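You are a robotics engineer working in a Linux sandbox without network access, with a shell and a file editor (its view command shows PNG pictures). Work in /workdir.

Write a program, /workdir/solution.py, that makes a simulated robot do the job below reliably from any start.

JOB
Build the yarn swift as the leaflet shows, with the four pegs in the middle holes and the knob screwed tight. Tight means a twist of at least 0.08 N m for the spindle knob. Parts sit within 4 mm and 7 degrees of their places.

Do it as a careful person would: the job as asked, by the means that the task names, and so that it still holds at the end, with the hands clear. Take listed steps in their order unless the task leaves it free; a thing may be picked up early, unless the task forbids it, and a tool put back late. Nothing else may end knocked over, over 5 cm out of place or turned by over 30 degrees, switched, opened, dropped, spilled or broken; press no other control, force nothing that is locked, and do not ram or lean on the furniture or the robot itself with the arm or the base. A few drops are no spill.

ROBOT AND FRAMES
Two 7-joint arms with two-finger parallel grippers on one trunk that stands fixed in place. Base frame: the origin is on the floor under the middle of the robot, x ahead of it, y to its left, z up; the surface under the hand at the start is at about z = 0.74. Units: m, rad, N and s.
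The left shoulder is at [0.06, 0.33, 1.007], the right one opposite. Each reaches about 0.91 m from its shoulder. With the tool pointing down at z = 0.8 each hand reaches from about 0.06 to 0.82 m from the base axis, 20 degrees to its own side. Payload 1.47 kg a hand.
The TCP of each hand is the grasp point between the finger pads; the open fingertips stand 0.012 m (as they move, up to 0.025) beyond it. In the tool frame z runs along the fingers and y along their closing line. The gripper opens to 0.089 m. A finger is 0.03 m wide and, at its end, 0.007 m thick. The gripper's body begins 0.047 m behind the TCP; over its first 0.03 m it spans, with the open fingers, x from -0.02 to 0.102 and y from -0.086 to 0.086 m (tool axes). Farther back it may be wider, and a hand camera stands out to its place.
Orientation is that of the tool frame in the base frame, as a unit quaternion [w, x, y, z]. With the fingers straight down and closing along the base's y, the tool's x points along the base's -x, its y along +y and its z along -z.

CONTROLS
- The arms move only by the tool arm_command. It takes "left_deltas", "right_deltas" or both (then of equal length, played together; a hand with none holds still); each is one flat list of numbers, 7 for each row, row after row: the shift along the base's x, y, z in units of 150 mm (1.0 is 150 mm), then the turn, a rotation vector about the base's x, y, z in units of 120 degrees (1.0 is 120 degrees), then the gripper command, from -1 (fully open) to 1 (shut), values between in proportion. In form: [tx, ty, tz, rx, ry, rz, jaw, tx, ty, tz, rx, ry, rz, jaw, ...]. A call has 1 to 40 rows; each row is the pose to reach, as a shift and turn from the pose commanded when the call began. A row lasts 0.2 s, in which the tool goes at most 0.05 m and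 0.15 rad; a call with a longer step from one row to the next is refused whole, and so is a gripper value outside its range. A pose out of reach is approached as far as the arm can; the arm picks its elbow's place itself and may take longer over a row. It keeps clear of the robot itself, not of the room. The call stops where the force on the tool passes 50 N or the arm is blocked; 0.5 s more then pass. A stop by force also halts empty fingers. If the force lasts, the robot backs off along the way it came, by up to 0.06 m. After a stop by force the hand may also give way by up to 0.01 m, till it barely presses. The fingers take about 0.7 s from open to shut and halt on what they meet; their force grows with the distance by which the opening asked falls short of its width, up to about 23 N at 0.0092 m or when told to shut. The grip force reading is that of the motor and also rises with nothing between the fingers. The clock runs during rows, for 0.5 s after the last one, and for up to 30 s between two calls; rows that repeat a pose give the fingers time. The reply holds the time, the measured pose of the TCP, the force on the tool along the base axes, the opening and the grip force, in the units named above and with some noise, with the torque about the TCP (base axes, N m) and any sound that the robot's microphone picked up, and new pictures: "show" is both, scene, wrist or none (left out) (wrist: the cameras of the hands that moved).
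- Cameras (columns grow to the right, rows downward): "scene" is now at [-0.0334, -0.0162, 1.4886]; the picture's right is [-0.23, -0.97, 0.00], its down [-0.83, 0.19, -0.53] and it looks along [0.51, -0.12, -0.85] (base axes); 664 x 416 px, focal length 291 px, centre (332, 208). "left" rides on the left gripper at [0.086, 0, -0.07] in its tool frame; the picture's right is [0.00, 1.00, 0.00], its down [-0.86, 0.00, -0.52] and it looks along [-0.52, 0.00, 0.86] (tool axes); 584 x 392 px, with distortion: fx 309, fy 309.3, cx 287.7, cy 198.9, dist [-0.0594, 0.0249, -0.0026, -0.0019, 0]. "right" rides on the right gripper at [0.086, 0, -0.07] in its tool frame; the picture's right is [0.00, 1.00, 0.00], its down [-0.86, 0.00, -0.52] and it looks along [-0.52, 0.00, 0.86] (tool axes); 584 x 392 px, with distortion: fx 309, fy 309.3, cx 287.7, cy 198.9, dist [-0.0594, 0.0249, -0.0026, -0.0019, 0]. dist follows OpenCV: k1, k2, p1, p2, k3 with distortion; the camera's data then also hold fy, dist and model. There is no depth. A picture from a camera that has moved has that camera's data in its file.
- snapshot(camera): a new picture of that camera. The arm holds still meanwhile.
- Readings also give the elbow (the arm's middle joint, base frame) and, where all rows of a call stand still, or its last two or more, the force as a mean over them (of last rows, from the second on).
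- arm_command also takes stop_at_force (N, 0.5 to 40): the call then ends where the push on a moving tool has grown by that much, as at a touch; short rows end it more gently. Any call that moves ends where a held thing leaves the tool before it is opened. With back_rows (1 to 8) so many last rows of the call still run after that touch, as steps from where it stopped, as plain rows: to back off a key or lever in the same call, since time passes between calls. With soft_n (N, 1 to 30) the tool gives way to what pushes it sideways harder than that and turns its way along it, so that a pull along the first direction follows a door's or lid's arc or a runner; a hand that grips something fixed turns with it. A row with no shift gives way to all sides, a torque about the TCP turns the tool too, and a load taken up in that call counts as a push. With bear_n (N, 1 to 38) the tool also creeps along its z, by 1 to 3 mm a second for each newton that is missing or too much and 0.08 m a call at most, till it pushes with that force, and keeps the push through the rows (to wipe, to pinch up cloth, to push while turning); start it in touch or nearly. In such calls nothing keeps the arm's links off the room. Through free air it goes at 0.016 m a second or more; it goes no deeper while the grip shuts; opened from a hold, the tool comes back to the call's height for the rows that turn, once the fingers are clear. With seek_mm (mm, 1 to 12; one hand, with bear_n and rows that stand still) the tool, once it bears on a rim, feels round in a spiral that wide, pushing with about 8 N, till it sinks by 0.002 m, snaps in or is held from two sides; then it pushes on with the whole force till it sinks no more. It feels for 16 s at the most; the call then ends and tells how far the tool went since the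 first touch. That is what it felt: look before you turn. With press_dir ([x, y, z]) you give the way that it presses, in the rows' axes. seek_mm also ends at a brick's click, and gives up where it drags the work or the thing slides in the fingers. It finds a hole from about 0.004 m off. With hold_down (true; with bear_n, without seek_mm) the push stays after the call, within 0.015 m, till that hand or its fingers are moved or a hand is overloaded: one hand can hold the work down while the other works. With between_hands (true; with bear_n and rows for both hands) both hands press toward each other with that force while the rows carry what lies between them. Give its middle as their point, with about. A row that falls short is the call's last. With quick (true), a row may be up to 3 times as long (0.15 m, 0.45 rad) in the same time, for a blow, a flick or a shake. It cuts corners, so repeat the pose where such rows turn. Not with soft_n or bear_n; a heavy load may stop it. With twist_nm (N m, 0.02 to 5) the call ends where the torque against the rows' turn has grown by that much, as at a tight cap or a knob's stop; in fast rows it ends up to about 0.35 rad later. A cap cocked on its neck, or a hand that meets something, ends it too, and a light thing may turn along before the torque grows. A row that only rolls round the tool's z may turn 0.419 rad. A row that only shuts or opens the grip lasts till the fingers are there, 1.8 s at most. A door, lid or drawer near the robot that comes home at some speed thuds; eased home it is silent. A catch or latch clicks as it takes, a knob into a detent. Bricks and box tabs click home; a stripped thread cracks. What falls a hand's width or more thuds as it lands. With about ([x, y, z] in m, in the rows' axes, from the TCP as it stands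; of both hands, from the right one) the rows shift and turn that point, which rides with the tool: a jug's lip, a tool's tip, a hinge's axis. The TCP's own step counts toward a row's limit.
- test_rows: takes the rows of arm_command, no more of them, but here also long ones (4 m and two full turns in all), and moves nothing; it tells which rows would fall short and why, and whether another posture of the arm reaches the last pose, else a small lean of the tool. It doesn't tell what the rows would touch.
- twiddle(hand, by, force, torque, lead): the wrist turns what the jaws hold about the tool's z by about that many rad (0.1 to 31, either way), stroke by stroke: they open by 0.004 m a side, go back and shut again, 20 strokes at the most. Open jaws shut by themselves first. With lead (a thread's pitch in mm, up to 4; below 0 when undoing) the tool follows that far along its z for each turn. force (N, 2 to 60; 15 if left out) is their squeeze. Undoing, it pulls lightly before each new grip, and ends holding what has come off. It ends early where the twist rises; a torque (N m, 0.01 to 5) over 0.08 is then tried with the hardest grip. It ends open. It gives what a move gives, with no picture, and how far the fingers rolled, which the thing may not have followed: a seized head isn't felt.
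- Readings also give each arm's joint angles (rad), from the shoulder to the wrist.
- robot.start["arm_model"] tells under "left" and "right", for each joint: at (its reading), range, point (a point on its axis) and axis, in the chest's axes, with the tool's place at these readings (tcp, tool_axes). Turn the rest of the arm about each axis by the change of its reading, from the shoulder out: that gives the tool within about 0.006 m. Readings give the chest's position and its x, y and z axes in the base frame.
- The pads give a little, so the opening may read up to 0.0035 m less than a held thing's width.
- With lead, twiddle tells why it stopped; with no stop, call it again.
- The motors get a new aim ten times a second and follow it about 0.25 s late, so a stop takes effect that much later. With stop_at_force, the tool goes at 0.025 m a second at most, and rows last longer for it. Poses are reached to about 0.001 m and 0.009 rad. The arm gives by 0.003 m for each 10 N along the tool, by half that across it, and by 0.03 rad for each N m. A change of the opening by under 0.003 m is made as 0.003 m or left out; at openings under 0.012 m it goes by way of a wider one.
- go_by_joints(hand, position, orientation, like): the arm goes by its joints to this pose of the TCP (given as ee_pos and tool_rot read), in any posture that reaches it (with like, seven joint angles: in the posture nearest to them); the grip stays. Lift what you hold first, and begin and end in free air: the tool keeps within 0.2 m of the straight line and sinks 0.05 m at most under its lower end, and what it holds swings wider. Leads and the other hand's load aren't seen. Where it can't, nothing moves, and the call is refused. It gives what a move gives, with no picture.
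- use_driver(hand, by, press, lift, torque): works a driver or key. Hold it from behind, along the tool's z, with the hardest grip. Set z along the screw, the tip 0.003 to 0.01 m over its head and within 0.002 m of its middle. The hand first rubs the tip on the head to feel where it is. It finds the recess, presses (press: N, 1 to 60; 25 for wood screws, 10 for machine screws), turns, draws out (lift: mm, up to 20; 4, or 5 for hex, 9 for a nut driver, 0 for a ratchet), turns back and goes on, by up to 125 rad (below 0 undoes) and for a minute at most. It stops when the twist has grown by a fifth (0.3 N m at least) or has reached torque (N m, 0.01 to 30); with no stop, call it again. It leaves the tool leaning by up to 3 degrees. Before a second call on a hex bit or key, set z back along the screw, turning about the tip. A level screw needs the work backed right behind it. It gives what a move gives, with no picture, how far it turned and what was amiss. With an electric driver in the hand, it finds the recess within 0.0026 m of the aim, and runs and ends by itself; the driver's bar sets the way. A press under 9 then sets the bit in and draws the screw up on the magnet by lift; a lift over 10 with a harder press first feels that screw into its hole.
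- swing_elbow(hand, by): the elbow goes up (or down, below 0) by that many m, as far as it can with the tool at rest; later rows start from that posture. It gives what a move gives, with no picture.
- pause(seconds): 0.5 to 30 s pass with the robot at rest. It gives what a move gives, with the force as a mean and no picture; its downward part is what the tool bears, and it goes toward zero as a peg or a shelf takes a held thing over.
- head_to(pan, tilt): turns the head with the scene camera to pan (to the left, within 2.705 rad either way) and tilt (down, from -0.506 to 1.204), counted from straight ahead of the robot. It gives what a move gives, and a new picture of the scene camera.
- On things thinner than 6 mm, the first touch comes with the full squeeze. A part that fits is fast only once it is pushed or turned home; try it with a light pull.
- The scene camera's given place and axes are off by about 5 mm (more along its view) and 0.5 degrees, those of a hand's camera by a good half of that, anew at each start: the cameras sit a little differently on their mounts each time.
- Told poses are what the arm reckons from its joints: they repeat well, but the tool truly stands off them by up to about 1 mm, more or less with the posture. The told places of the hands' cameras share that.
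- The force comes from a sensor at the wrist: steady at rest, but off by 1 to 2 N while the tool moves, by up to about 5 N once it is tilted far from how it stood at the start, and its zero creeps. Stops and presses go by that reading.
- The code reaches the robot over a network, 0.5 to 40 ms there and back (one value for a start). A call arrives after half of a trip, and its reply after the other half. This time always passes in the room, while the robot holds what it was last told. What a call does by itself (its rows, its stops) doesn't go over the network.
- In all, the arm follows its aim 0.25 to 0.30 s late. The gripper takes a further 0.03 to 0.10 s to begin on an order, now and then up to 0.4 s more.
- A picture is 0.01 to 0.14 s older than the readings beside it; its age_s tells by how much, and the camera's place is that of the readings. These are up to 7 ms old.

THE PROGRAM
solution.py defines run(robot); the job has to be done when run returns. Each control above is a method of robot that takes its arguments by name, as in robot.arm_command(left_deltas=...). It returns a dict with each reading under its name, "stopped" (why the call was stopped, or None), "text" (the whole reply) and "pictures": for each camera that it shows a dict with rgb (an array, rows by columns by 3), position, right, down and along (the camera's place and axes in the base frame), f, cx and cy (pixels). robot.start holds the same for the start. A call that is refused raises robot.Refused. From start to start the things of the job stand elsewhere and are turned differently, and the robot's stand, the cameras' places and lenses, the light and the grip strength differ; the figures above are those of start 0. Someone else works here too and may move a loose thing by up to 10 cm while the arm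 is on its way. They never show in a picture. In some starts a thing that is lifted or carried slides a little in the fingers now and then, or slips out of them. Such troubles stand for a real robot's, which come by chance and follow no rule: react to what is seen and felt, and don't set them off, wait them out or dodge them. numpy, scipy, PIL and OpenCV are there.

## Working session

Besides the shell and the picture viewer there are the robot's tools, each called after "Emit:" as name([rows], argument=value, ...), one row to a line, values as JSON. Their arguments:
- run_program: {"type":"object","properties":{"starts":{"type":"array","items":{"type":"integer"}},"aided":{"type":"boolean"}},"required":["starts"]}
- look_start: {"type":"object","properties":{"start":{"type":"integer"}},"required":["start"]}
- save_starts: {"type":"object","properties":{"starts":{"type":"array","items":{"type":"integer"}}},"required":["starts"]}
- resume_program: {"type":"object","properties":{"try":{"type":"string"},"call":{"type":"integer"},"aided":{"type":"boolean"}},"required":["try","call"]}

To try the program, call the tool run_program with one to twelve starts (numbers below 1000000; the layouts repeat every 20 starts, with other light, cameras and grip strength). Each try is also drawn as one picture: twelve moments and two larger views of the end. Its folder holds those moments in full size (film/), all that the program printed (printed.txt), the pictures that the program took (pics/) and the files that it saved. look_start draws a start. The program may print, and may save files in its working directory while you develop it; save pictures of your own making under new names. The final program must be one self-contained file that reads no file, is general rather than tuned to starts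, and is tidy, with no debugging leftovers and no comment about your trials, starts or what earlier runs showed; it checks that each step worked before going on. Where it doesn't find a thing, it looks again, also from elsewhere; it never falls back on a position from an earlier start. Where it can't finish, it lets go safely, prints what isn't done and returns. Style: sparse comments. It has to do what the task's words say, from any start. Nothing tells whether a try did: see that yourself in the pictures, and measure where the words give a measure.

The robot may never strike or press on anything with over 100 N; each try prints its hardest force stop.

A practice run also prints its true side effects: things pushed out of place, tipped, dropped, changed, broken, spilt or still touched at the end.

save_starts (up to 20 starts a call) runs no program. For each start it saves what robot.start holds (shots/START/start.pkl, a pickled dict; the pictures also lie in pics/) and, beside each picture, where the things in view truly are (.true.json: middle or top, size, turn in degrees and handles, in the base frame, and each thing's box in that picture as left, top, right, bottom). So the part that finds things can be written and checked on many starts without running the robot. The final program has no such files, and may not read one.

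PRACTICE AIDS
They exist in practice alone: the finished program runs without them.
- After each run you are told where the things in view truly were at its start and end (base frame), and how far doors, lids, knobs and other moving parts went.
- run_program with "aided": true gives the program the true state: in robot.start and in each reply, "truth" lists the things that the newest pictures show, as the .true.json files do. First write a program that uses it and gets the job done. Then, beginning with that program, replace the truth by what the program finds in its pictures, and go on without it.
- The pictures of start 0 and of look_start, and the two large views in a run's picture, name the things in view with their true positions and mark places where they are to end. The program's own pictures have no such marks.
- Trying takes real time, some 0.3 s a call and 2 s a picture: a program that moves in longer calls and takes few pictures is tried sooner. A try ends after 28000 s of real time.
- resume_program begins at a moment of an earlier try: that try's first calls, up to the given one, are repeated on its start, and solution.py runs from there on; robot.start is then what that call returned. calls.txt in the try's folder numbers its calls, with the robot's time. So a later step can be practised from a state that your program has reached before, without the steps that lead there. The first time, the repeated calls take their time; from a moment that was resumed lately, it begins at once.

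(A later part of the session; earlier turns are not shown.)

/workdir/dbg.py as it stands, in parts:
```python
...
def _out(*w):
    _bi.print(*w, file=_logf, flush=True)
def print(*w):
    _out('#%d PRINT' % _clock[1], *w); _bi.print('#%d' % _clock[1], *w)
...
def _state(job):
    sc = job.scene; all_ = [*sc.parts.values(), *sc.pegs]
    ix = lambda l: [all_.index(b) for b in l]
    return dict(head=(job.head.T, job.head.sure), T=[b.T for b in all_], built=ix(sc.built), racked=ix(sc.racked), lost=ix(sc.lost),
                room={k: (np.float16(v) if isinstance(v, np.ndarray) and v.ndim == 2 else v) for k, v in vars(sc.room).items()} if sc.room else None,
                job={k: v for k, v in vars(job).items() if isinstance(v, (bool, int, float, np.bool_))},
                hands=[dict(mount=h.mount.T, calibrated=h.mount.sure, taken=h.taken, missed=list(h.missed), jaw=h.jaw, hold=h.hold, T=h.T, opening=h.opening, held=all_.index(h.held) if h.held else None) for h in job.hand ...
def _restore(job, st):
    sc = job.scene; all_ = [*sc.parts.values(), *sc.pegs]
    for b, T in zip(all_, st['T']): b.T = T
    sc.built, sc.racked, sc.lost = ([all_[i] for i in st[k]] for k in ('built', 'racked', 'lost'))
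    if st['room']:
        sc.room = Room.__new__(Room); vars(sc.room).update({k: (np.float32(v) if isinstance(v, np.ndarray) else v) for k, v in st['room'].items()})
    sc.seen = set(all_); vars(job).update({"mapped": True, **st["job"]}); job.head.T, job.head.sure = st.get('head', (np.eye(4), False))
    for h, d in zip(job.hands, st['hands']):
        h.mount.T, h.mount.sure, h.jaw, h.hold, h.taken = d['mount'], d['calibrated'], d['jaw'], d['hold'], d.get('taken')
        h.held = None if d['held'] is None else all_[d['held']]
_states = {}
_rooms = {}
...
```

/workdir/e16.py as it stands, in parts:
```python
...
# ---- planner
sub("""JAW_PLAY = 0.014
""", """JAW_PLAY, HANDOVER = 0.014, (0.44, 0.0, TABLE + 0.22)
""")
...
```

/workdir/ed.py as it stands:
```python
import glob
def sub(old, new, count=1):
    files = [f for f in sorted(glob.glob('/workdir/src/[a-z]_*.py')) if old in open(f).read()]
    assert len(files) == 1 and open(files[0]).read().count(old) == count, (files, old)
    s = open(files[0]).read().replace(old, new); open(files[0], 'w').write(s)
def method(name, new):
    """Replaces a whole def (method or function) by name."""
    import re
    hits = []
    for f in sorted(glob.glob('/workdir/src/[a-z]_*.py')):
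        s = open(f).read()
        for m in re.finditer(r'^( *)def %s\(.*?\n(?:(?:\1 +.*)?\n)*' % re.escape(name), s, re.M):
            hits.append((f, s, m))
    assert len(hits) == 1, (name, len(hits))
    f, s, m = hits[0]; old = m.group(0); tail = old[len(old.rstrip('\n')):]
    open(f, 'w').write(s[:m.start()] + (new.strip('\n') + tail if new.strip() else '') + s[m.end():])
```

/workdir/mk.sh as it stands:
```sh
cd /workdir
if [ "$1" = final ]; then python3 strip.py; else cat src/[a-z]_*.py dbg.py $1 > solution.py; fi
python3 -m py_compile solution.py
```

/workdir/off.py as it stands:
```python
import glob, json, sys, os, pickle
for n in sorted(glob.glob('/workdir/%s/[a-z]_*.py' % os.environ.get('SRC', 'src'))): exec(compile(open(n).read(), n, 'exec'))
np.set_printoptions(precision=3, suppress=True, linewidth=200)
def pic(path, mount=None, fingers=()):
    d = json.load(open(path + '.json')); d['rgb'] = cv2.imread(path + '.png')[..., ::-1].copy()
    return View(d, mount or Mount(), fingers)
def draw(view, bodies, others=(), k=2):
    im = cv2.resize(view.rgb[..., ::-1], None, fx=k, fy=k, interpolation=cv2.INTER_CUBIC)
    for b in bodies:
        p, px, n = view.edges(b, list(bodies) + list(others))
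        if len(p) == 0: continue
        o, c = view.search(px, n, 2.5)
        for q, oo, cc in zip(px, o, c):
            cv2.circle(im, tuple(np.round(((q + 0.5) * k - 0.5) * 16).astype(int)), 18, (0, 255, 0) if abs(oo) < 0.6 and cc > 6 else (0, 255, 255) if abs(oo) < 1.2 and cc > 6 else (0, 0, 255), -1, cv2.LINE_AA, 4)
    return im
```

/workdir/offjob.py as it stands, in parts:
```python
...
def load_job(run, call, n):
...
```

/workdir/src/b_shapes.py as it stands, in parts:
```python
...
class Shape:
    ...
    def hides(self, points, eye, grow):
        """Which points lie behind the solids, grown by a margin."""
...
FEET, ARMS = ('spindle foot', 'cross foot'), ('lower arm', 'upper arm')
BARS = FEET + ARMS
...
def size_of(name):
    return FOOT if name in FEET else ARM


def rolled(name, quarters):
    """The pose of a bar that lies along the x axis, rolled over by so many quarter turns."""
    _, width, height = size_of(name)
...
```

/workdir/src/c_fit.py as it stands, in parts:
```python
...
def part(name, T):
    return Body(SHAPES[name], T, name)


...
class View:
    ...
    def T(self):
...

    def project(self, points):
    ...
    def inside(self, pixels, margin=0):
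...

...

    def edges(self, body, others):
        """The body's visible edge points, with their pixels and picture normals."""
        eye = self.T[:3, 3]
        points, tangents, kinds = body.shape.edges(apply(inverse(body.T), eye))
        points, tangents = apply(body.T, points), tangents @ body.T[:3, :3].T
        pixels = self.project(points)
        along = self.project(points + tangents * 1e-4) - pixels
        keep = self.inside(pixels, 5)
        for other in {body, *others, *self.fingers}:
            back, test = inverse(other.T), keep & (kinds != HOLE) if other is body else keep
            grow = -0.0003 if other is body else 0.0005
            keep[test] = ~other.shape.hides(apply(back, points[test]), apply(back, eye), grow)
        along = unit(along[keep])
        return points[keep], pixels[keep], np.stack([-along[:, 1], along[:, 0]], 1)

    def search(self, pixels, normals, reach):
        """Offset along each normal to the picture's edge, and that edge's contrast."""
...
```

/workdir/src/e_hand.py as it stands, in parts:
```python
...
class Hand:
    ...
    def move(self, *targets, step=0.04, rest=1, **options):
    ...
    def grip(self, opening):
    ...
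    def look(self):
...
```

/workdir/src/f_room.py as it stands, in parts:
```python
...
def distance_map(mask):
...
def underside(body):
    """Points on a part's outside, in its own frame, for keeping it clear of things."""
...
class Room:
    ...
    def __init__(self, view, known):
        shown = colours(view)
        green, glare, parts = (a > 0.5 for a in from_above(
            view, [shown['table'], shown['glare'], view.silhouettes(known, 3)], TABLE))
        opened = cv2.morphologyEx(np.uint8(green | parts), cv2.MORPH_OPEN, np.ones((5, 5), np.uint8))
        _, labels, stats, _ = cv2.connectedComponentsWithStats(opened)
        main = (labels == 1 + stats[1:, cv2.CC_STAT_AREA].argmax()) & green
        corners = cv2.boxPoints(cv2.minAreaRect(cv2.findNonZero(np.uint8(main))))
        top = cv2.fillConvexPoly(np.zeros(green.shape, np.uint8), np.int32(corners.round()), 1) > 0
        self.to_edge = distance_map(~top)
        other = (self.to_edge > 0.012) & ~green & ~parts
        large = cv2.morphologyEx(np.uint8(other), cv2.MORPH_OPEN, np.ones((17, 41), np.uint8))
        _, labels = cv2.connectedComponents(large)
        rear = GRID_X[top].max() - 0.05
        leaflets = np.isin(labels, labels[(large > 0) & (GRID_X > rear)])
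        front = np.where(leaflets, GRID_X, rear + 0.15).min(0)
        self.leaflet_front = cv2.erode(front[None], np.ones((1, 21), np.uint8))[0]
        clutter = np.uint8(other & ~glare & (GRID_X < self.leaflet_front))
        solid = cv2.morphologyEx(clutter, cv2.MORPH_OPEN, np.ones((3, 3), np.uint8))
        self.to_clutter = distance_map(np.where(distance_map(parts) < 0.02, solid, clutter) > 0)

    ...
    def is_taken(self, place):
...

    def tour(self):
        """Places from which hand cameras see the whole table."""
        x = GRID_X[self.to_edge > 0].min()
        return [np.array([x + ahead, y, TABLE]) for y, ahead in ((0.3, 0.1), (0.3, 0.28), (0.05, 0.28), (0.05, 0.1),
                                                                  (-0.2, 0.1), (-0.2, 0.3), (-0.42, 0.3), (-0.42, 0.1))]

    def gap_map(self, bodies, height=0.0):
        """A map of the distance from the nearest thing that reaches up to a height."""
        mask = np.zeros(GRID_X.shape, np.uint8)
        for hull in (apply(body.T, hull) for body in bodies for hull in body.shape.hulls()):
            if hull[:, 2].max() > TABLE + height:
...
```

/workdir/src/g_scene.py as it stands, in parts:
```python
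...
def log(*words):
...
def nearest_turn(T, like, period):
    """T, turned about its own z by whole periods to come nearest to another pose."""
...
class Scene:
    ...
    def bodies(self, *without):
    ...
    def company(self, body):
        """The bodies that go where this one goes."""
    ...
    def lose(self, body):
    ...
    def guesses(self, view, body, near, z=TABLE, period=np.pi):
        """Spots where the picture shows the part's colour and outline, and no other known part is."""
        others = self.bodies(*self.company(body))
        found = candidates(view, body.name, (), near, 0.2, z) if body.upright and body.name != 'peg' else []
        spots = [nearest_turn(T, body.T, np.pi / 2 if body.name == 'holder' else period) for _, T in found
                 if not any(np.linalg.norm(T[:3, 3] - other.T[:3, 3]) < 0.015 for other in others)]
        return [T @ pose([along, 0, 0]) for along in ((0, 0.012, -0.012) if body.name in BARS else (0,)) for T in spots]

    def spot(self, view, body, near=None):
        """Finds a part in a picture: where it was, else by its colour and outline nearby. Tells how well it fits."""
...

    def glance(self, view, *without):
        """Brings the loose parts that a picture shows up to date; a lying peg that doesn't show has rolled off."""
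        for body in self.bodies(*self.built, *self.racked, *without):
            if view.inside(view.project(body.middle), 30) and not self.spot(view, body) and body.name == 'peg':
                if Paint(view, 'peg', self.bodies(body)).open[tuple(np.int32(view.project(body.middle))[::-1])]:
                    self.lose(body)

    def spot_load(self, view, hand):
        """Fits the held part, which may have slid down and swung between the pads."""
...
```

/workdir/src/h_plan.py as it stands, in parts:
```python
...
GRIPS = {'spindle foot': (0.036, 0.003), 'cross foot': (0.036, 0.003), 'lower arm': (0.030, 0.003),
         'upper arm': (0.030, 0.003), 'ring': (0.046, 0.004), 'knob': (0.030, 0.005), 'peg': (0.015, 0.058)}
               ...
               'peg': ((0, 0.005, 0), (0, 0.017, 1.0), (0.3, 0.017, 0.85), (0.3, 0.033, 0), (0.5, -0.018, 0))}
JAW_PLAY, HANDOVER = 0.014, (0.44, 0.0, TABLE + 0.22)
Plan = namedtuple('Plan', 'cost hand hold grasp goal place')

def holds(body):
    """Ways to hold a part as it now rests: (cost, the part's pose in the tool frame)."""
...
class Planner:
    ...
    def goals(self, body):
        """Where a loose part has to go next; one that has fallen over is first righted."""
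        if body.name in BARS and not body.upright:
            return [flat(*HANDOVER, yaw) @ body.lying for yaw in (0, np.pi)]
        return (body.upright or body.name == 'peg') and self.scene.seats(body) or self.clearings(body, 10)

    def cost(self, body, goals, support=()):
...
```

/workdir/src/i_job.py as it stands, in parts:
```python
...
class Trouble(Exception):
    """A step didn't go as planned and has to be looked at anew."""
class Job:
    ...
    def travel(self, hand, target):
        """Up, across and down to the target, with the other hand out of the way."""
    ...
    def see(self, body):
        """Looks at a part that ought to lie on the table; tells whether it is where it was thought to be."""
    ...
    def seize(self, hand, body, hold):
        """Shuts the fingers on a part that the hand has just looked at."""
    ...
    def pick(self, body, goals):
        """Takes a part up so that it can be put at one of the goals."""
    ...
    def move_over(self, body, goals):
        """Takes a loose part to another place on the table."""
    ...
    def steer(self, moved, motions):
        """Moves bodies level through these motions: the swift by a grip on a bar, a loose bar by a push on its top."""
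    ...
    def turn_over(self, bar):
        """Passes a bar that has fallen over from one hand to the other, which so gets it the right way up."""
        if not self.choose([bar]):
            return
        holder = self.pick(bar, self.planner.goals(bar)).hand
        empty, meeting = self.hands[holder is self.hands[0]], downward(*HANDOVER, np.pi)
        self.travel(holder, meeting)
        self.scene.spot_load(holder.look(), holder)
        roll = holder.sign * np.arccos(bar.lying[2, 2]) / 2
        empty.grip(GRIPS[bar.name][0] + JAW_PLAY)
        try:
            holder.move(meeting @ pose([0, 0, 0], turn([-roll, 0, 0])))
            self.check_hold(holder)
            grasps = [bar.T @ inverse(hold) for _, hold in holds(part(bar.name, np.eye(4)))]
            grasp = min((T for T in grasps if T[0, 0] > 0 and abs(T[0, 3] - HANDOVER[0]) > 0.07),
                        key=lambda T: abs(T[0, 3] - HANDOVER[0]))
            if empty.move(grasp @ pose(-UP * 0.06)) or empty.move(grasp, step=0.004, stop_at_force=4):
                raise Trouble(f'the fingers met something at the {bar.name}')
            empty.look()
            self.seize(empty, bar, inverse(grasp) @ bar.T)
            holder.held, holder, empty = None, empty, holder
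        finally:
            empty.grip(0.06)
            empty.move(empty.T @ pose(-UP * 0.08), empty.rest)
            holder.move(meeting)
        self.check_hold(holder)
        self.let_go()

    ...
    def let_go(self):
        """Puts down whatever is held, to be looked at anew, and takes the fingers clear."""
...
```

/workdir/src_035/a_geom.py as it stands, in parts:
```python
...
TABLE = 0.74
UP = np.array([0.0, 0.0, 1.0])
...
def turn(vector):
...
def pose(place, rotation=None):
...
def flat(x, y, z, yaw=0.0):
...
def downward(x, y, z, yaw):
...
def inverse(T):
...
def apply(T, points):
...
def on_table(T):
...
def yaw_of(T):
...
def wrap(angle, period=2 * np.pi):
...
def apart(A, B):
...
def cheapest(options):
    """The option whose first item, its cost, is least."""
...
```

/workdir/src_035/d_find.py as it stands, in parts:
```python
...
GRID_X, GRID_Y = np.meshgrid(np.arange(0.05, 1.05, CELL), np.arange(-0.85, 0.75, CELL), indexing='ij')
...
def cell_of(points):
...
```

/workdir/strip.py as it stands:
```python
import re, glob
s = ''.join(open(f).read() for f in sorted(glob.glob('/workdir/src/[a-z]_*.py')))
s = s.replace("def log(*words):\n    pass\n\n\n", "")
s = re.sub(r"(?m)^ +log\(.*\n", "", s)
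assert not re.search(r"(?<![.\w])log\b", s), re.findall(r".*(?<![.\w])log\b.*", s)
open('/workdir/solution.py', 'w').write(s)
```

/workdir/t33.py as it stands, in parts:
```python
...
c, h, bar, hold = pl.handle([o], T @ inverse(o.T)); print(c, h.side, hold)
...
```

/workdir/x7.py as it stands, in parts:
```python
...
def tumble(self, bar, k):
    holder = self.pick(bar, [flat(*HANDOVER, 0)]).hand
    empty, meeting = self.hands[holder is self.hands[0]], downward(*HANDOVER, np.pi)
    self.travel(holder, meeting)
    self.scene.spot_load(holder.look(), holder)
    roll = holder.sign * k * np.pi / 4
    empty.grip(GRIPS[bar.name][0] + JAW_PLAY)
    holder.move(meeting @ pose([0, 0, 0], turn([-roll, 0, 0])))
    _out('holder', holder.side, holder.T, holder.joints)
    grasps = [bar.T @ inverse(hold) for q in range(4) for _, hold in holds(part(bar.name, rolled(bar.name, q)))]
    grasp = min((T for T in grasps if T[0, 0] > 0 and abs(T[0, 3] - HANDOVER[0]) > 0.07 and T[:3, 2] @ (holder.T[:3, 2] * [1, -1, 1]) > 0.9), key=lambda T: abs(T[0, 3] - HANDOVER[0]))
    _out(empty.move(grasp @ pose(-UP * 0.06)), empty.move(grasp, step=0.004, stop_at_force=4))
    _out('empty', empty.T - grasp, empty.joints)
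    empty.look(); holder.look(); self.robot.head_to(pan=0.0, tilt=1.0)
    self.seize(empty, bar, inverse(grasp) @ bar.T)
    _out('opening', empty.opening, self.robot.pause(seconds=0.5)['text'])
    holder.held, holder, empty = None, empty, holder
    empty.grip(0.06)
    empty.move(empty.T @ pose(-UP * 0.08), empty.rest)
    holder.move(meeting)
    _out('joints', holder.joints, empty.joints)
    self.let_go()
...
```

```bash
cd /workdir && cut -c1-200 runs/036_start8/log.txt | grep -v "track.* 0\.9\| miss " | head -150
```

```text
#65 0s step TUMBLE lower arm
#65 0s plan lower arm 0.038 right [0.57 0.04 0.77] -3.032 0.001
   [3] track lower arm 0.86 [609.3  40.9 740.3] 6.0
   [4] track lower arm 0.79 [609.1  41.1 740.5] 6.0
#77 141s hold lower arm 0.937 [39.75  1.07 27.  ] [ 0.09 -0.08  0.25] 0.113
   [6] track lower arm 0.79 [480.1  -1.3 932.8] 0.1
#79 143s hold lower arm 0.785 [39.92  1.24 27.31] [ 0.   -0.01  0.25] 0.156
holder right [[ 1.   -0.    0.    0.44]
 [-0.    0.    1.   -0.  ]
 [-0.   -1.    0.    0.96]
 [ 0.    0.    0.    1.  ]] [-0.53  0.3   0.8   2.4   1.69  1.26 -1.08]
False False
empty [[-0.    0.   -0.01 -0.  ]
 [-0.01  0.    0.   -0.  ]
 [-0.    0.    0.    0.  ]
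 [ 0.    0.    0.    0.  ]] [ 0.85  0.55 -0.83  2.15  1.87  1.84 -0.91]
opening 0.03 clock: 158.4
left_ee_pos: [0.5199, 0.0378, 0.9599]
left_tool_rot: [0.708, 0.706, -0.003, -0.003]
left_contact_force: [2.3, 0.3, 5.0]
left_mean force: [1.98, 0.26, 4.81]
left_ft_torque: [0.5, -0.01, -0.38]
left_opening: 0.03
left_grip_force: 27.6
left_joint angles: [0.848, 0.543, -0.831, 2.15, 1.874, 1.84, -0.909]
left_elbow: [0.209, 0.219, 1.239]
right_ee_pos: [0.4406, -0.0001, 0.9597]
right_tool_rot: [-0.707, 0.707, -0.002, -0.001]
right_contact_force: [0.9, -0.9, -0.7]
right_mean force: [1.05, -0.87, -0.68]
right_ft_torque: [-0.59, 0.2, 0.1]
right_opening: 0.03
right_grip_force: 27.8
right_joint angles: [-0.527, 0.298, 0.799, 2.395, 1.686, 1.262, -1.073]
right_elbow: [0.184, -0.3592, 1.2759]
chest position: [-0.0001, 0.0002, 1.0072]
chest axes: [[1.0, 0.0, 0.0], [0.0, 1.0, 0.0], [0.0, 0.0, 1.0]]
head pan, tilt: [-0.002, 0.998]
joints [ 1.69  0.22 -1.04  1.92  0.2   1.12  0.56] [-1.1  -0.75  0.39  2.44  0.26  1.42 -0.85]
#93 170s hold lower arm 0.941 [-39.02  -0.39  11.71] [ 0.01 -0.51  0.25] 0.467
#98 181s step find
#100 183s sought 1 1.797 [579.2   59.01 755.66] [ 0.   -0.01 -1.  ]
#102 188s sought 2 1.741 [579.11  58.93 756.  ] [ 0.    0.01 -1.  ]
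#102 188s step TUMBLE upper arm
#102 188s plan upper arm 0.035 left [0.54 0.15 0.77] -3.104 0.001
#113 205s hold upper arm 0.93 [37.56 -0.46 27.6 ] [-0.    0.03 -0.04] 0.136
#115 207s hold upper arm 0.93 [38.1  -0.27 27.51] [-0.03  0.04 -0.03] 0.05
holder left [[ 1.    0.    0.01  0.44]
 [ 0.01 -0.71 -0.7  -0.  ]
 [ 0.    0.7  -0.71  0.96]
 [ 0.    0.    0.    1.  ]] [ 1.62 -0.14 -1.07  2.33  0.94  0.67 -0.17]
False False
empty [[-0.    0.    0.01  0.  ]
 [-0.    0.    0.   -0.  ]
 [ 0.01 -0.    0.    0.  ]
 [ 0.    0.    0.    0.  ]] [-0.67  0.28  1.12  2.11  0.77  0.72 -0.17]
opening 0.0159 clock: 220.4
left_ee_pos: [0.4404, -0.0006, 0.9596]
left_tool_rot: [0.379, 0.925, 0.001, 0.003]
left_contact_force: [0.9, -0.4, -0.3]
left_mean force: [1.02, -0.3, -0.3]
left_ft_torque: [0.19, 0.04, -0.09]
left_opening: 0.03
left_grip_force: 27.9
left_joint angles: [1.62, -0.141, -1.072, 2.327, 0.942, 0.668, -0.173]
left_elbow: [0.1072, 0.3441, 1.3011]
right_ee_pos: [0.5178, -0.0228, 0.9555]
right_tool_rot: [-0.387, 0.922, 0.002, 0.003]
right_contact_force: [1.7, 0.5, 2.8]
right_mean force: [1.41, 0.28, 2.85]
right_ft_torque: [-0.31, 0.29, 0.02]
right_opening: 0.0159
right_grip_force: 27.4
right_joint angles: [-0.67, 0.276, 1.115, 2.114, 0.77, 0.717, -0.164]
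right_elbow: [0.169, -0.3561, 1.283]
chest position: [-0.0001, 0.0002, 1.0072]
chest axes: [[1.0, 0.0, 0.0], [0.0, 1.0, 0.0], [0.0, 0.0, 1.0]]
head pan, tilt: [-0.002, 0.998]
joints [-0.19  0.2   0.97  1.92 -0.18  1.12  0.85] [ 0.45 -0.96 -0.66  2.41 -0.52  1.57  0.03]
   [17] track upper arm 0.84 [581.4 149.9 787.2] -112.8
#131 235s hold upper arm 0.841 [-40.9    7.3   12.75] [ 0.3  -0.24  0.18] 0.06
#136 244s step find
   [18] track ring 0.00 [ 459.9 -390.7  740. ] -0.0
   [19] track ring 0.00 [ 459.9 -390.7  740. ] -0.0
   [21] track knob 0.00 [ 523.  -443.1  740. ] -0.0
   [22] track knob 0.57 [ 598.2 -559.1  739.8] 0.0
#138 250s sought 1 1.8 [570.33 148.22 754.1 ] [ 0.01 -1.    0.07]
#141 260s sought 2 1.726 [582.35 149.67 756.82] [-0.   -1.   -0.01]
#141 260s step map the free space
#143 269s head [-5.55 -2.69 11.47] [ 0.06  0.37 -0.03]
#143 269s step turn the lower arm over
#143 269s plan lower arm 0.038 left [0.54 0.06 0.77] 3.141 0.0
   [26] track upper arm 0.77 [582.2 150.  754.3] 168.8
#154 283s hold lower arm 0.93 [38.95 -0.29 11.2 ] [-0.01 -0.04  0.12] 0.204
#156 285s hold lower arm 0.93 [38.97 -0.45 11.43] [-0.01 -0.03  0.11] 0.195
   [31] track lower arm 0.61 [583.   39.1 771.2] 179.8
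   [32] track lower arm 0.61 [582.8  39.1 771.1] 179.8
#168 311s hold lower arm 0.608 [-41.65  -0.72  28.08] [ 0.06 -0.14 -0.11] 1.478
#173 321s step find the lower arm
   [33] track ring 0.00 [ 459.9 -390.7  740. ] -0.0
   [34] track ring 0.00 [ 459.9 -390.7  740. ] -0.0
   [36] track knob 0.00 [ 523.  -443.1  740. ] -0.0
   [37] track knob 0.00 [ 523.  -443.1  740. ] -0.0
#175 326s sought 1 1.762 [581.47  40.15 741.35] [-0.01 -0.02  1.  ]
   [40] track upper arm 0.83 [581.8 149.8 754.3] 172.4
#177 333s sought 2 1.76 [581.25  39.59 740.17] [-0.01  0.    1.  ]
#177 333s step map the free space
#179 344s head [-5.33 -3.58 11.42] [0.03 0.37 0.05]
#179 344s step turn the upper arm over
#179 344s plan upper arm 0.334 left [0.54 0.14 0.77] -3.135 0.002
   [44] track upper arm 0.86 [581.8 150.6 754.5] 103.0
   [45] track upper arm 0.57 [581.8 150.8 754.4] 99.1
   [46] track upper arm 0.85 [581.8 151.8 779.2] -152.6
#190 358s hold upper arm 0.851 [39.02 -8.35 12.64] [ 0.04 -0.17  0.18] 0.288
#192 361s hold upper arm 0.9 [38.58 -8.63 12.8 ] [ 0.08 -0.11  0.24] 0.41
#205 389s hold upper arm 0.941 [-41.32  -0.74  26.88] [ 0.06 -0.08  0.13] 0.913
#210 398s step find the upper arm
   [49] track ring 0.00 [ 459.9 -390.7  740. ] -0.0
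   [50] track ring 0.00 [ 459.9 -390.7  740. ] -0.0
   [52] track knob 0.00 [ 523.  -443.1  740. ] -0.0
   [53] track knob 0.74 [ 600.8 -562.   739.9] 0.0
#212 403s sought 1 1.809 [581.59 119.68 740.56] [-0.  0.  1.]
#214 410s sought 2 1.79 [580.87 119.33 739.69] [-0.01  0.02  1.  ]
#214 410s step map the free space
#217 421s head [-6.45 -2.31 11.88] [0.11 0.46 0.06]
#217 421s step put the ring on
#217 421s plan ring 0.723 right [ 0.46 -0.39  0.77] 2.618 0.0
   [56] track ring 0.88 [ 460.4 -390.4  739.3] -0.0
   [59] track ring 0.87 [ 457.3 -389.1  764.9] -0.0
#228 435s hold ring 0.873 [-1.95  0.67 27.08] [-0.12 -0.06  0.  ] 0.502
   [60] track ring 0.87 [ 532.3 -119.9  833.1] 4.7
#230 438s hold ring 0.865 [-1.58  0.86 27.12] [-0.18  0.05  0.  ] 0.527
   [62] track ring 0.89 [ 530.9 -119.1  808.2] 5.2
#232 440s hold ring 0.894 [-1.7   0.7  27.07] [ 0.   -0.05  0.  ] 0.444
#234 449s lowered -0.539
#238 454s seated ring [ 0.13  0.42 -0.11] 0.14 -0.247
#238 454s step put the lower arm on
#238 454s plan lower arm 0.322 right [0.54 0.04 0.77] -3.129 0.0
   [70] track lower arm 0.86 [580.3  39.6 740.3] 0.3
   [71] track lower arm 0.89 [579.7  39.9 740.6] 0.3
#249 467s hold lower arm 0.912 [38.89  1.19 27.66] [ 0.08 -0.19 -0.08] 0.313
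   [73] track lower arm 0.86 [ 532.5 -122.1  832.8] 49.8
#251 470s hold lower arm 0.86 [37.62  1.56 27.6 ] [-0.03 -0.11 -0.16] 0.168
   [75] track lower arm 0.81 [ 532.5 -119.   809.3] 50.3
#253 472s hold lower arm 0.81 [37.44  1.32 27.48] [-0.02 -0.13 -0.16] 0.246
#255 478s lowered 0.436
#259 484s seated lower arm [0.77 0.21 0.99] 0.352 0.027
   [79] track knob 0.06 [ 600.2 -562.3  740. ] 0.0
   [80] track knob 0.43 [ 638.2 -540.6  737.7] 0.0
#259 484s step put the upper arm on
```

View /workdir/runs/036_start8/film.png

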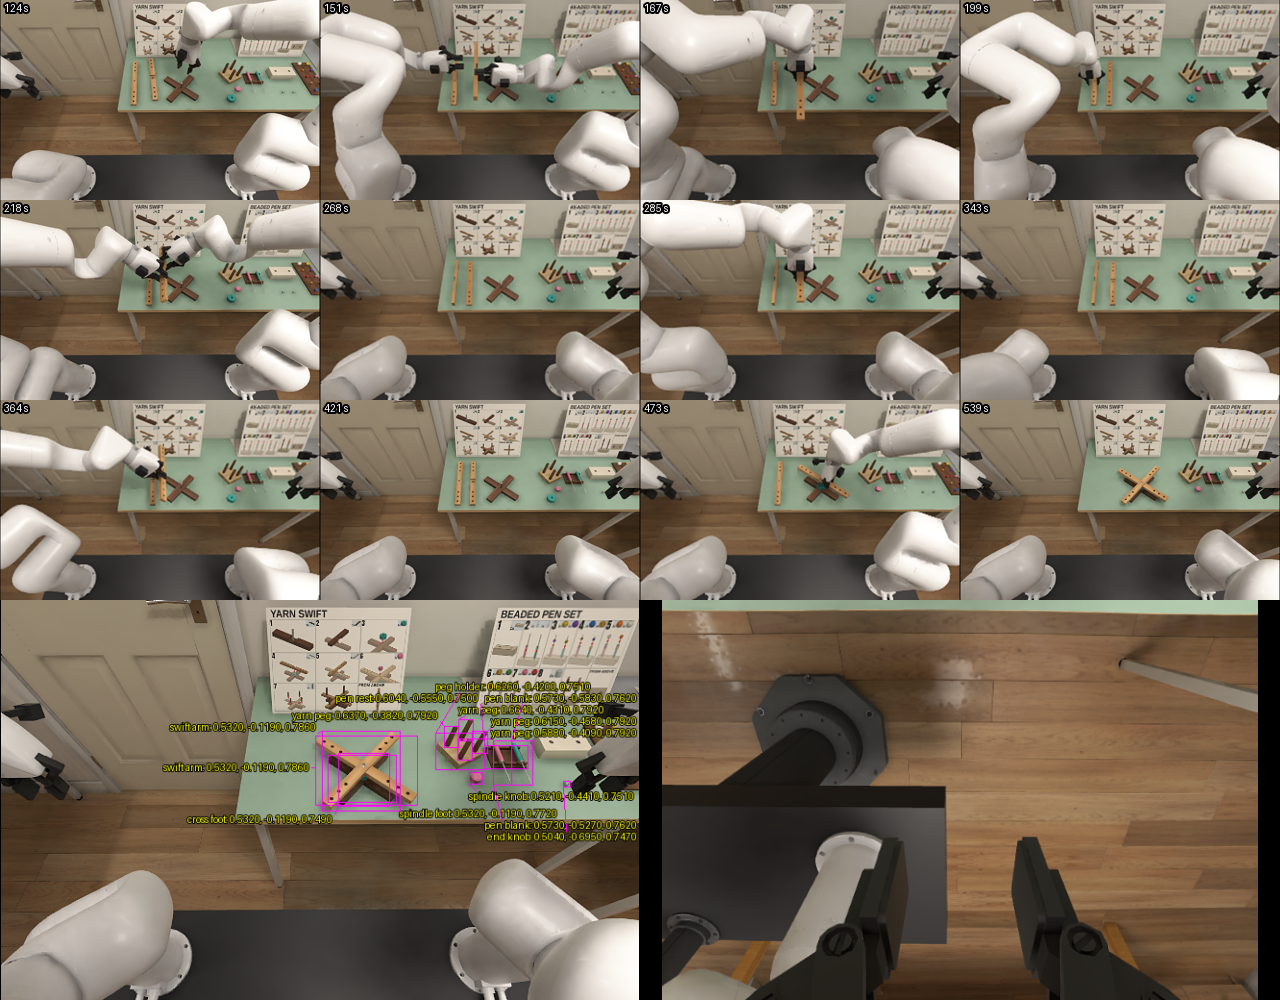

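```bash
cd /workdir && cat > t34.py <<'EOF'
from offjob import *
import off, re
off.log = lambda *w: None
done = set()
for d in sorted(glob.glob('runs/03[134]_start*')):
    run = os.path.basename(d); n = int(run.split('start')[1]) % 20
    if n in done: continue
    done.add(n); txt = open(d + '/log.txt').read()
    c = int(re.search(r'#(\d+) \d+s step put the cross', txt).group(1)); job = load_job(run, c, n); r = job.scene.room
    top = r.to_edge > 0
    j = cell_of(np.array([0.5, 0.0]))[1]
    print(n, 'front %.2f rear %.2f y %.2f %.2f leaflet %.2f' % (GRID_X[top].min(), GRID_X[top].max(), GRID_Y[top].min(), GRID_Y[top].max(), r.leaflet_front[j]), job.scene.built[0].T[:2, 3])
EOF
python3 t34.py
```

```text
0 front 0.20 rear 0.79 y -0.85 0.23 leaflet 0.59 [ 0.37  -0.069]
3 front 0.25 rear 0.85 y -0.85 0.32 leaflet 0.65 [ 0.441 -0.029]
4 front 0.24 rear 0.85 y -0.85 0.28 leaflet 0.64 [0.38 0.04]
6 front 0.35 rear 0.95 y -0.85 0.22 leaflet 0.75 [ 0.531 -0.1  ]
7 front 0.25 rear 0.84 y -0.84 0.37 leaflet 0.64 [0.4  0.06]
8 front 0.40 rear 1.00 y -0.85 0.22 leaflet 0.80 [ 0.53  -0.109]
9 front 0.19 rear 0.80 y -0.85 0.32 leaflet 0.60 [ 0.33 -0.01]
10 front 0.29 rear 0.90 y -0.85 0.37 leaflet 0.70 [ 0.471 -0.01 ]
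11 front 0.29 rear 0.90 y -0.84 0.37 leaflet 0.69 [ 0.47 -0.01]
13 front 0.20 rear 0.80 y -0.79 0.42 leaflet 0.59 [0.391 0.06 ]
15 front 0.34 rear 0.95 y -0.84 0.38 leaflet 0.74 [ 0.5  -0.05]
17 front 0.40 rear 1.00 y -0.85 0.23 leaflet 0.79 [ 0.531 -0.079]
1 front 0.35 rear 0.95 y -0.78 0.42 leaflet 0.75 [ 0.501 -0.019]
2 front 0.34 rear 0.95 y -0.79 0.42 leaflet 0.76 [0.5   0.001]
5 front 0.30 rear 0.90 y -0.85 0.32 leaflet 0.69 [ 0.471 -0.011]
12 front 0.35 rear 0.95 y -0.85 0.27 leaflet 0.74 [ 0.481 -0.071]
14 front 0.25 rear 0.84 y -0.84 0.32 leaflet 0.65 [ 0.447 -0.042]
16 front 0.24 rear 0.85 y -0.84 0.37 leaflet 0.64 [0.39 0.05]
18 front 0.39 rear 0.98 y -0.85 0.34 leaflet 0.78 [ 0.522 -0.02 ]
19 front 0.40 rear 1.00 y -0.85 0.27 leaflet 0.80 [ 0.537 -0.063]
```

```bash
cd /workdir && cat > e17.py <<'EOF'
from ed import *
sub("""JAW_PLAY, HANDOVER = 0.014, (0.44, 0.0, TABLE + 0.22)
""", """JAW_PLAY = 0.014
""")
sub("""        self.to_edge = distance_map(~top)
""", """        self.to_edge, self.front = distance_map(~top), GRID_X[top].min()
""")
method('tour', '''
    def tour(self):
        """Places from which hand cameras see the whole table."""
        stops = ((0.1, 0.3), (0.28, 0.3), (0.28, 0.05), (0.1, 0.05), (0.1, -0.2), (0.3, -0.2), (0.3, -0.42), (0.1, -0.42))
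        return [np.array([self.front + x, y, TABLE]) for x, y in stops]

    def meeting(self):
        """The place over the table where the hands pass a part."""
        return max(self.front + 0.12, 0.38), 0.0, TABLE + 0.22
''')
sub("flat(*HANDOVER, yaw) @ body.lying", "flat(*self.scene.room.meeting(), yaw) @ body.lying")
sub("downward(*HANDOVER, np.pi)", "downward(*self.scene.room.meeting(), np.pi)")
sub("""            grasp = min((T for T in grasps if T[0, 0] > 0 and abs(T[0, 3] - HANDOVER[0]) > 0.07),
                        key=lambda T: abs(T[0, 3] - HANDOVER[0]))
""", """            grasp = next(T for T in grasps if T[0, 0] > 0 and abs(T[0, 3] - meeting[0, 3]) > 0.07)
""")
sub('''    def edges(self, body, others):
        """The body's visible edge points, with their pixels and picture normals."""
''', '''    def shows(self, place, others):
        """Whether a place lies well inside the picture, and not behind the fingers or the other bodies."""
        ends = [apply(inverse(body.T), [place, self.T[:3, 3]]) for body in [*others, *self.fingers]]
        hidden = any(body.shape.hides(a[None], b, 0.002) for body, (a, b) in zip([*others, *self.fingers], ends))
        return self.inside(self.project(place), 30) and not hidden

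    def edges(self, body, others):
        """The body's visible edge points, with their pixels and picture normals."""
''')
method('glance', '''
    def glance(self, view, *without):
        """Brings the loose parts that a picture shows up to date; a lying peg that doesn't show has rolled off."""
        for body in self.bodies(*self.built, *self.racked, *without):
            if view.shows(body.middle, self.bodies(*self.company(body))):
                if not self.spot(view, body) and body.name == 'peg':
                    self.lose(body)
''')
sub("""                 if not any(np.linalg.norm(T[:3, 3] - other.T[:3, 3]) < 0.015 for other in others)]
""", """                 if not any(np.linalg.norm(T[:3, 3] - other.T[:3, 3]) < 0.015 for other in others)
                 and (body in self.lost or not self.room.is_taken(T[:3, 3]))]
""")
EOF
python3 e17.py && python3 - <<'EOF'
from ed import *
sub('''        ends = [apply(inverse(body.T), [place, self.T[:3, 3]]) for body in [*others, *self.fingers]]
        hidden = any(body.shape.hides(a[None], b, 0.002) for body, (a, b) in zip([*others, *self.fingers], ends))
        return self.inside(self.project(place), 30) and not hidden
''', '''        return self.inside(self.project(place), 30) and not any(
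            body.shape.hides(apply(inverse(body.T), [place]), apply(inverse(body.T), self.T[:3, 3]), 0.002)[0]
            for body in [*others, *self.fingers])
''')
EOF
sed -i 's/\*HANDOVER/*self.scene.room.meeting()/g; s/HANDOVER\[0\]/meeting[0, 3]/g' x7.py
python3 - <<'EOF'
import re
for f in ('/workdir/dbg.py', '/workdir/offjob.py'):
    s = open(f).read()
    s = s.replace("for k, v in st['room'].items()})\n", "for k, v in st['room'].items()}); sc.room.front = GRID_X[sc.room.to_edge > 0].min()\n")
    s = s.replace("sc.seen = set(all_);", "sc.seen = set(all_); sc.handled = {all_[i] for i in st.get('handled', [])};")
    s = s.replace("built=ix(sc.built),", "built=ix(sc.built), handled=ix(sc.handled),")
    s = s.replace("h.held = None if d['held'] is None else all_[d['held']]\n", "h.held = None if d['held'] is None else all_[d['held']]; h.width = h.opening\n")
    open(f, 'w').write(s)
EOF
grep -n "front" dbg.py offjob.py | cut -c1-80; awk 'length > 120' src/*.py | cut -c1-150; python3 t33.py | head -3
```

```text
dbg.py:34:        sc.room = Room.__new__(Room); vars(sc.room).update({k: (np.flo
offjob.py:13:        sc.room = Room.__new__(Room); vars(sc.room).update({k: (np.
        stops = ((0.1, 0.3), (0.28, 0.3), (0.28, 0.05), (0.1, 0.05), (0.1, -0.2), (0.3, -0.2), (0.3, -0.42), (0.1, -0.42))
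        log('hold', body.name, score, hand.hold[:3, 3] * 1000, np.degrees(turn_vector((inverse(before) @ body.T)[:3, :3])), shifted_by * 1000)
            log('site', site[:2, 3] * 1000, np.degrees(yaw_of(site)), [b.name for b in aside], len(moves), cost, cost + total)
            log('knob', (knob.T[:3, 3] - scene.seat('knob')[:3, 3]) * 1000, np.degrees(yaw_of(scene.built[0].T)), apart(target, hand.T) * 1000)
40
upper arm [-0.022  0.013 -0.   ] True 0.970653772354126
0.08001240518955621 left [[-0.    -1.     0.     0.   ]
```

```bash
cd /workdir && python3 - <<'EOF'
from ed import *
sub("""        stops = ((0.1, 0.3), (0.28, 0.3), (0.28, 0.05), (0.1, 0.05), (0.1, -0.2), (0.3, -0.2), (0.3, -0.42), (0.1, -0.42))
        return [np.array([self.front + x, y, TABLE]) for x, y in stops]
""", """        rows = ((0.3, 0.1, 0.28), (0.05, 0.28, 0.1), (-0.2, 0.1, 0.3), (-0.42, 0.3, 0.1))
        return [np.array([self.front + x, y, TABLE]) for y, *ahead in rows for x in ahead]
""")
EOF
cat > x8.py <<'EOF'
import random as _r
def tumble(self, bar, k):
    holder = self.pick(bar, [flat(*self.scene.room.meeting(), 0)]).hand
    empty, meeting = self.hands[holder is self.hands[0]], downward(*self.scene.room.meeting(), np.pi)
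    self.travel(holder, meeting)
    self.scene.spot_load(holder.look(), holder)
    roll = holder.sign * k * np.pi / 4
    empty.grip(GRIPS[bar.name][0] + JAW_PLAY)
    holder.move(meeting @ pose([0, 0, 0], turn([-roll, 0, 0])))
    grasps = [bar.T @ inverse(hold) for q in range(4) for _, hold in holds(part(bar.name, rolled(bar.name, q)))]
    grasp = min((T for T in grasps if T[0, 0] > 0 and abs(T[0, 3] - meeting[0, 3]) > 0.07 and T[:3, 2] @ (holder.T[:3, 2] * [1, -1, 1]) > 0.9), key=lambda T: abs(T[0, 3] - meeting[0, 3]))
    _out(empty.move(grasp @ pose(-UP * 0.06)), empty.move(grasp, step=0.004, stop_at_force=4))
    empty.look()
    self.seize(empty, bar, inverse(grasp) @ bar.T)
    holder.held, holder, empty = None, empty, holder
    empty.grip(0.06)
    empty.move(empty.T @ pose(-UP * 0.08), empty.rest)
    holder.move(meeting)
    self.let_go()
    bar.T = on_table(bar.T @ inverse(bar.lying))
def crowd(self, bar, other, gap):
    sc = self.scene
    opts = []
    for s, along in product((-1, 1), (0, 0.03, -0.03)):
        T = other.T @ pose([along, s * (gap + (size_of(bar.name)[1] + size_of(other.name)[1]) / 2 + 0.03), 0])
        T = nearest_turn(T, bar.T, np.pi)
        pts = apply(T, underside(bar))
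        if sc.room.to_edge[cell_of(pts)].min() > 0.01 and self.planner.cost(bar, [T]) < 20: opts.append((apart(T, bar.T), T, s))
    if not opts: raise Trouble('no crowding possible')
    _, T, s = cheapest(opts)
    self.move_over(bar, [T])
    d = apply(inverse(other.T), bar.T[:3, 3])[1]
    shift = other.T[:3, 1] * (s * (gap + (size_of(bar.name)[1] + size_of(other.name)[1]) / 2) - d)
    self.steer([bar], [pose(shift * t) for t in np.arange(1, 17) / 16])
    self.see(bar); self.see(other)
    _out('CROWDED gap', (abs(apply(inverse(other.T), bar.T[:3, 3])[1]) - (size_of(bar.name)[1] + size_of(other.name)[1]) / 2) * 1000, np.degrees(wrap(yaw_of(bar.T) - yaw_of(other.T), np.pi)))
_todo = [1]
_lay = Job.lay_foot
def lay_foot(self):
    if _todo:
        _todo.pop()
        P = self.scene.parts
        mode = int(abs(self.robot.start['left_ee_pos'][0] * 1e4)) % 2 if MODE is None else MODE
        if mode:
            name = _r.choice(BARS + FEET); k = 1 if name == 'spindle foot' else _r.choice((1, 2))
            _out('TUMBLE', name, k); tumble(self, P[name], k)
        else:
            a, b = _r.choice([('cross foot', 'spindle foot'), ('lower arm', 'spindle foot'), ('upper arm', 'lower arm'), ('upper arm', 'cross foot')])
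            gap = _r.uniform(0.004, 0.014)
            _out('CROWD', a, b, gap); crowd(self, P[a], P[b], gap)
        return
    _lay(self)
Job.lay_foot = lay_foot
MODE = None
_steps = Job.steps
Job.steps = lambda self: (s for s in _steps(self) if s[0] not in ('set a peg', 'check the swift', 'put the knob on', 'screw the knob tight'))
EOF
sh mk.sh x8.py
```

```text
(no output)
```

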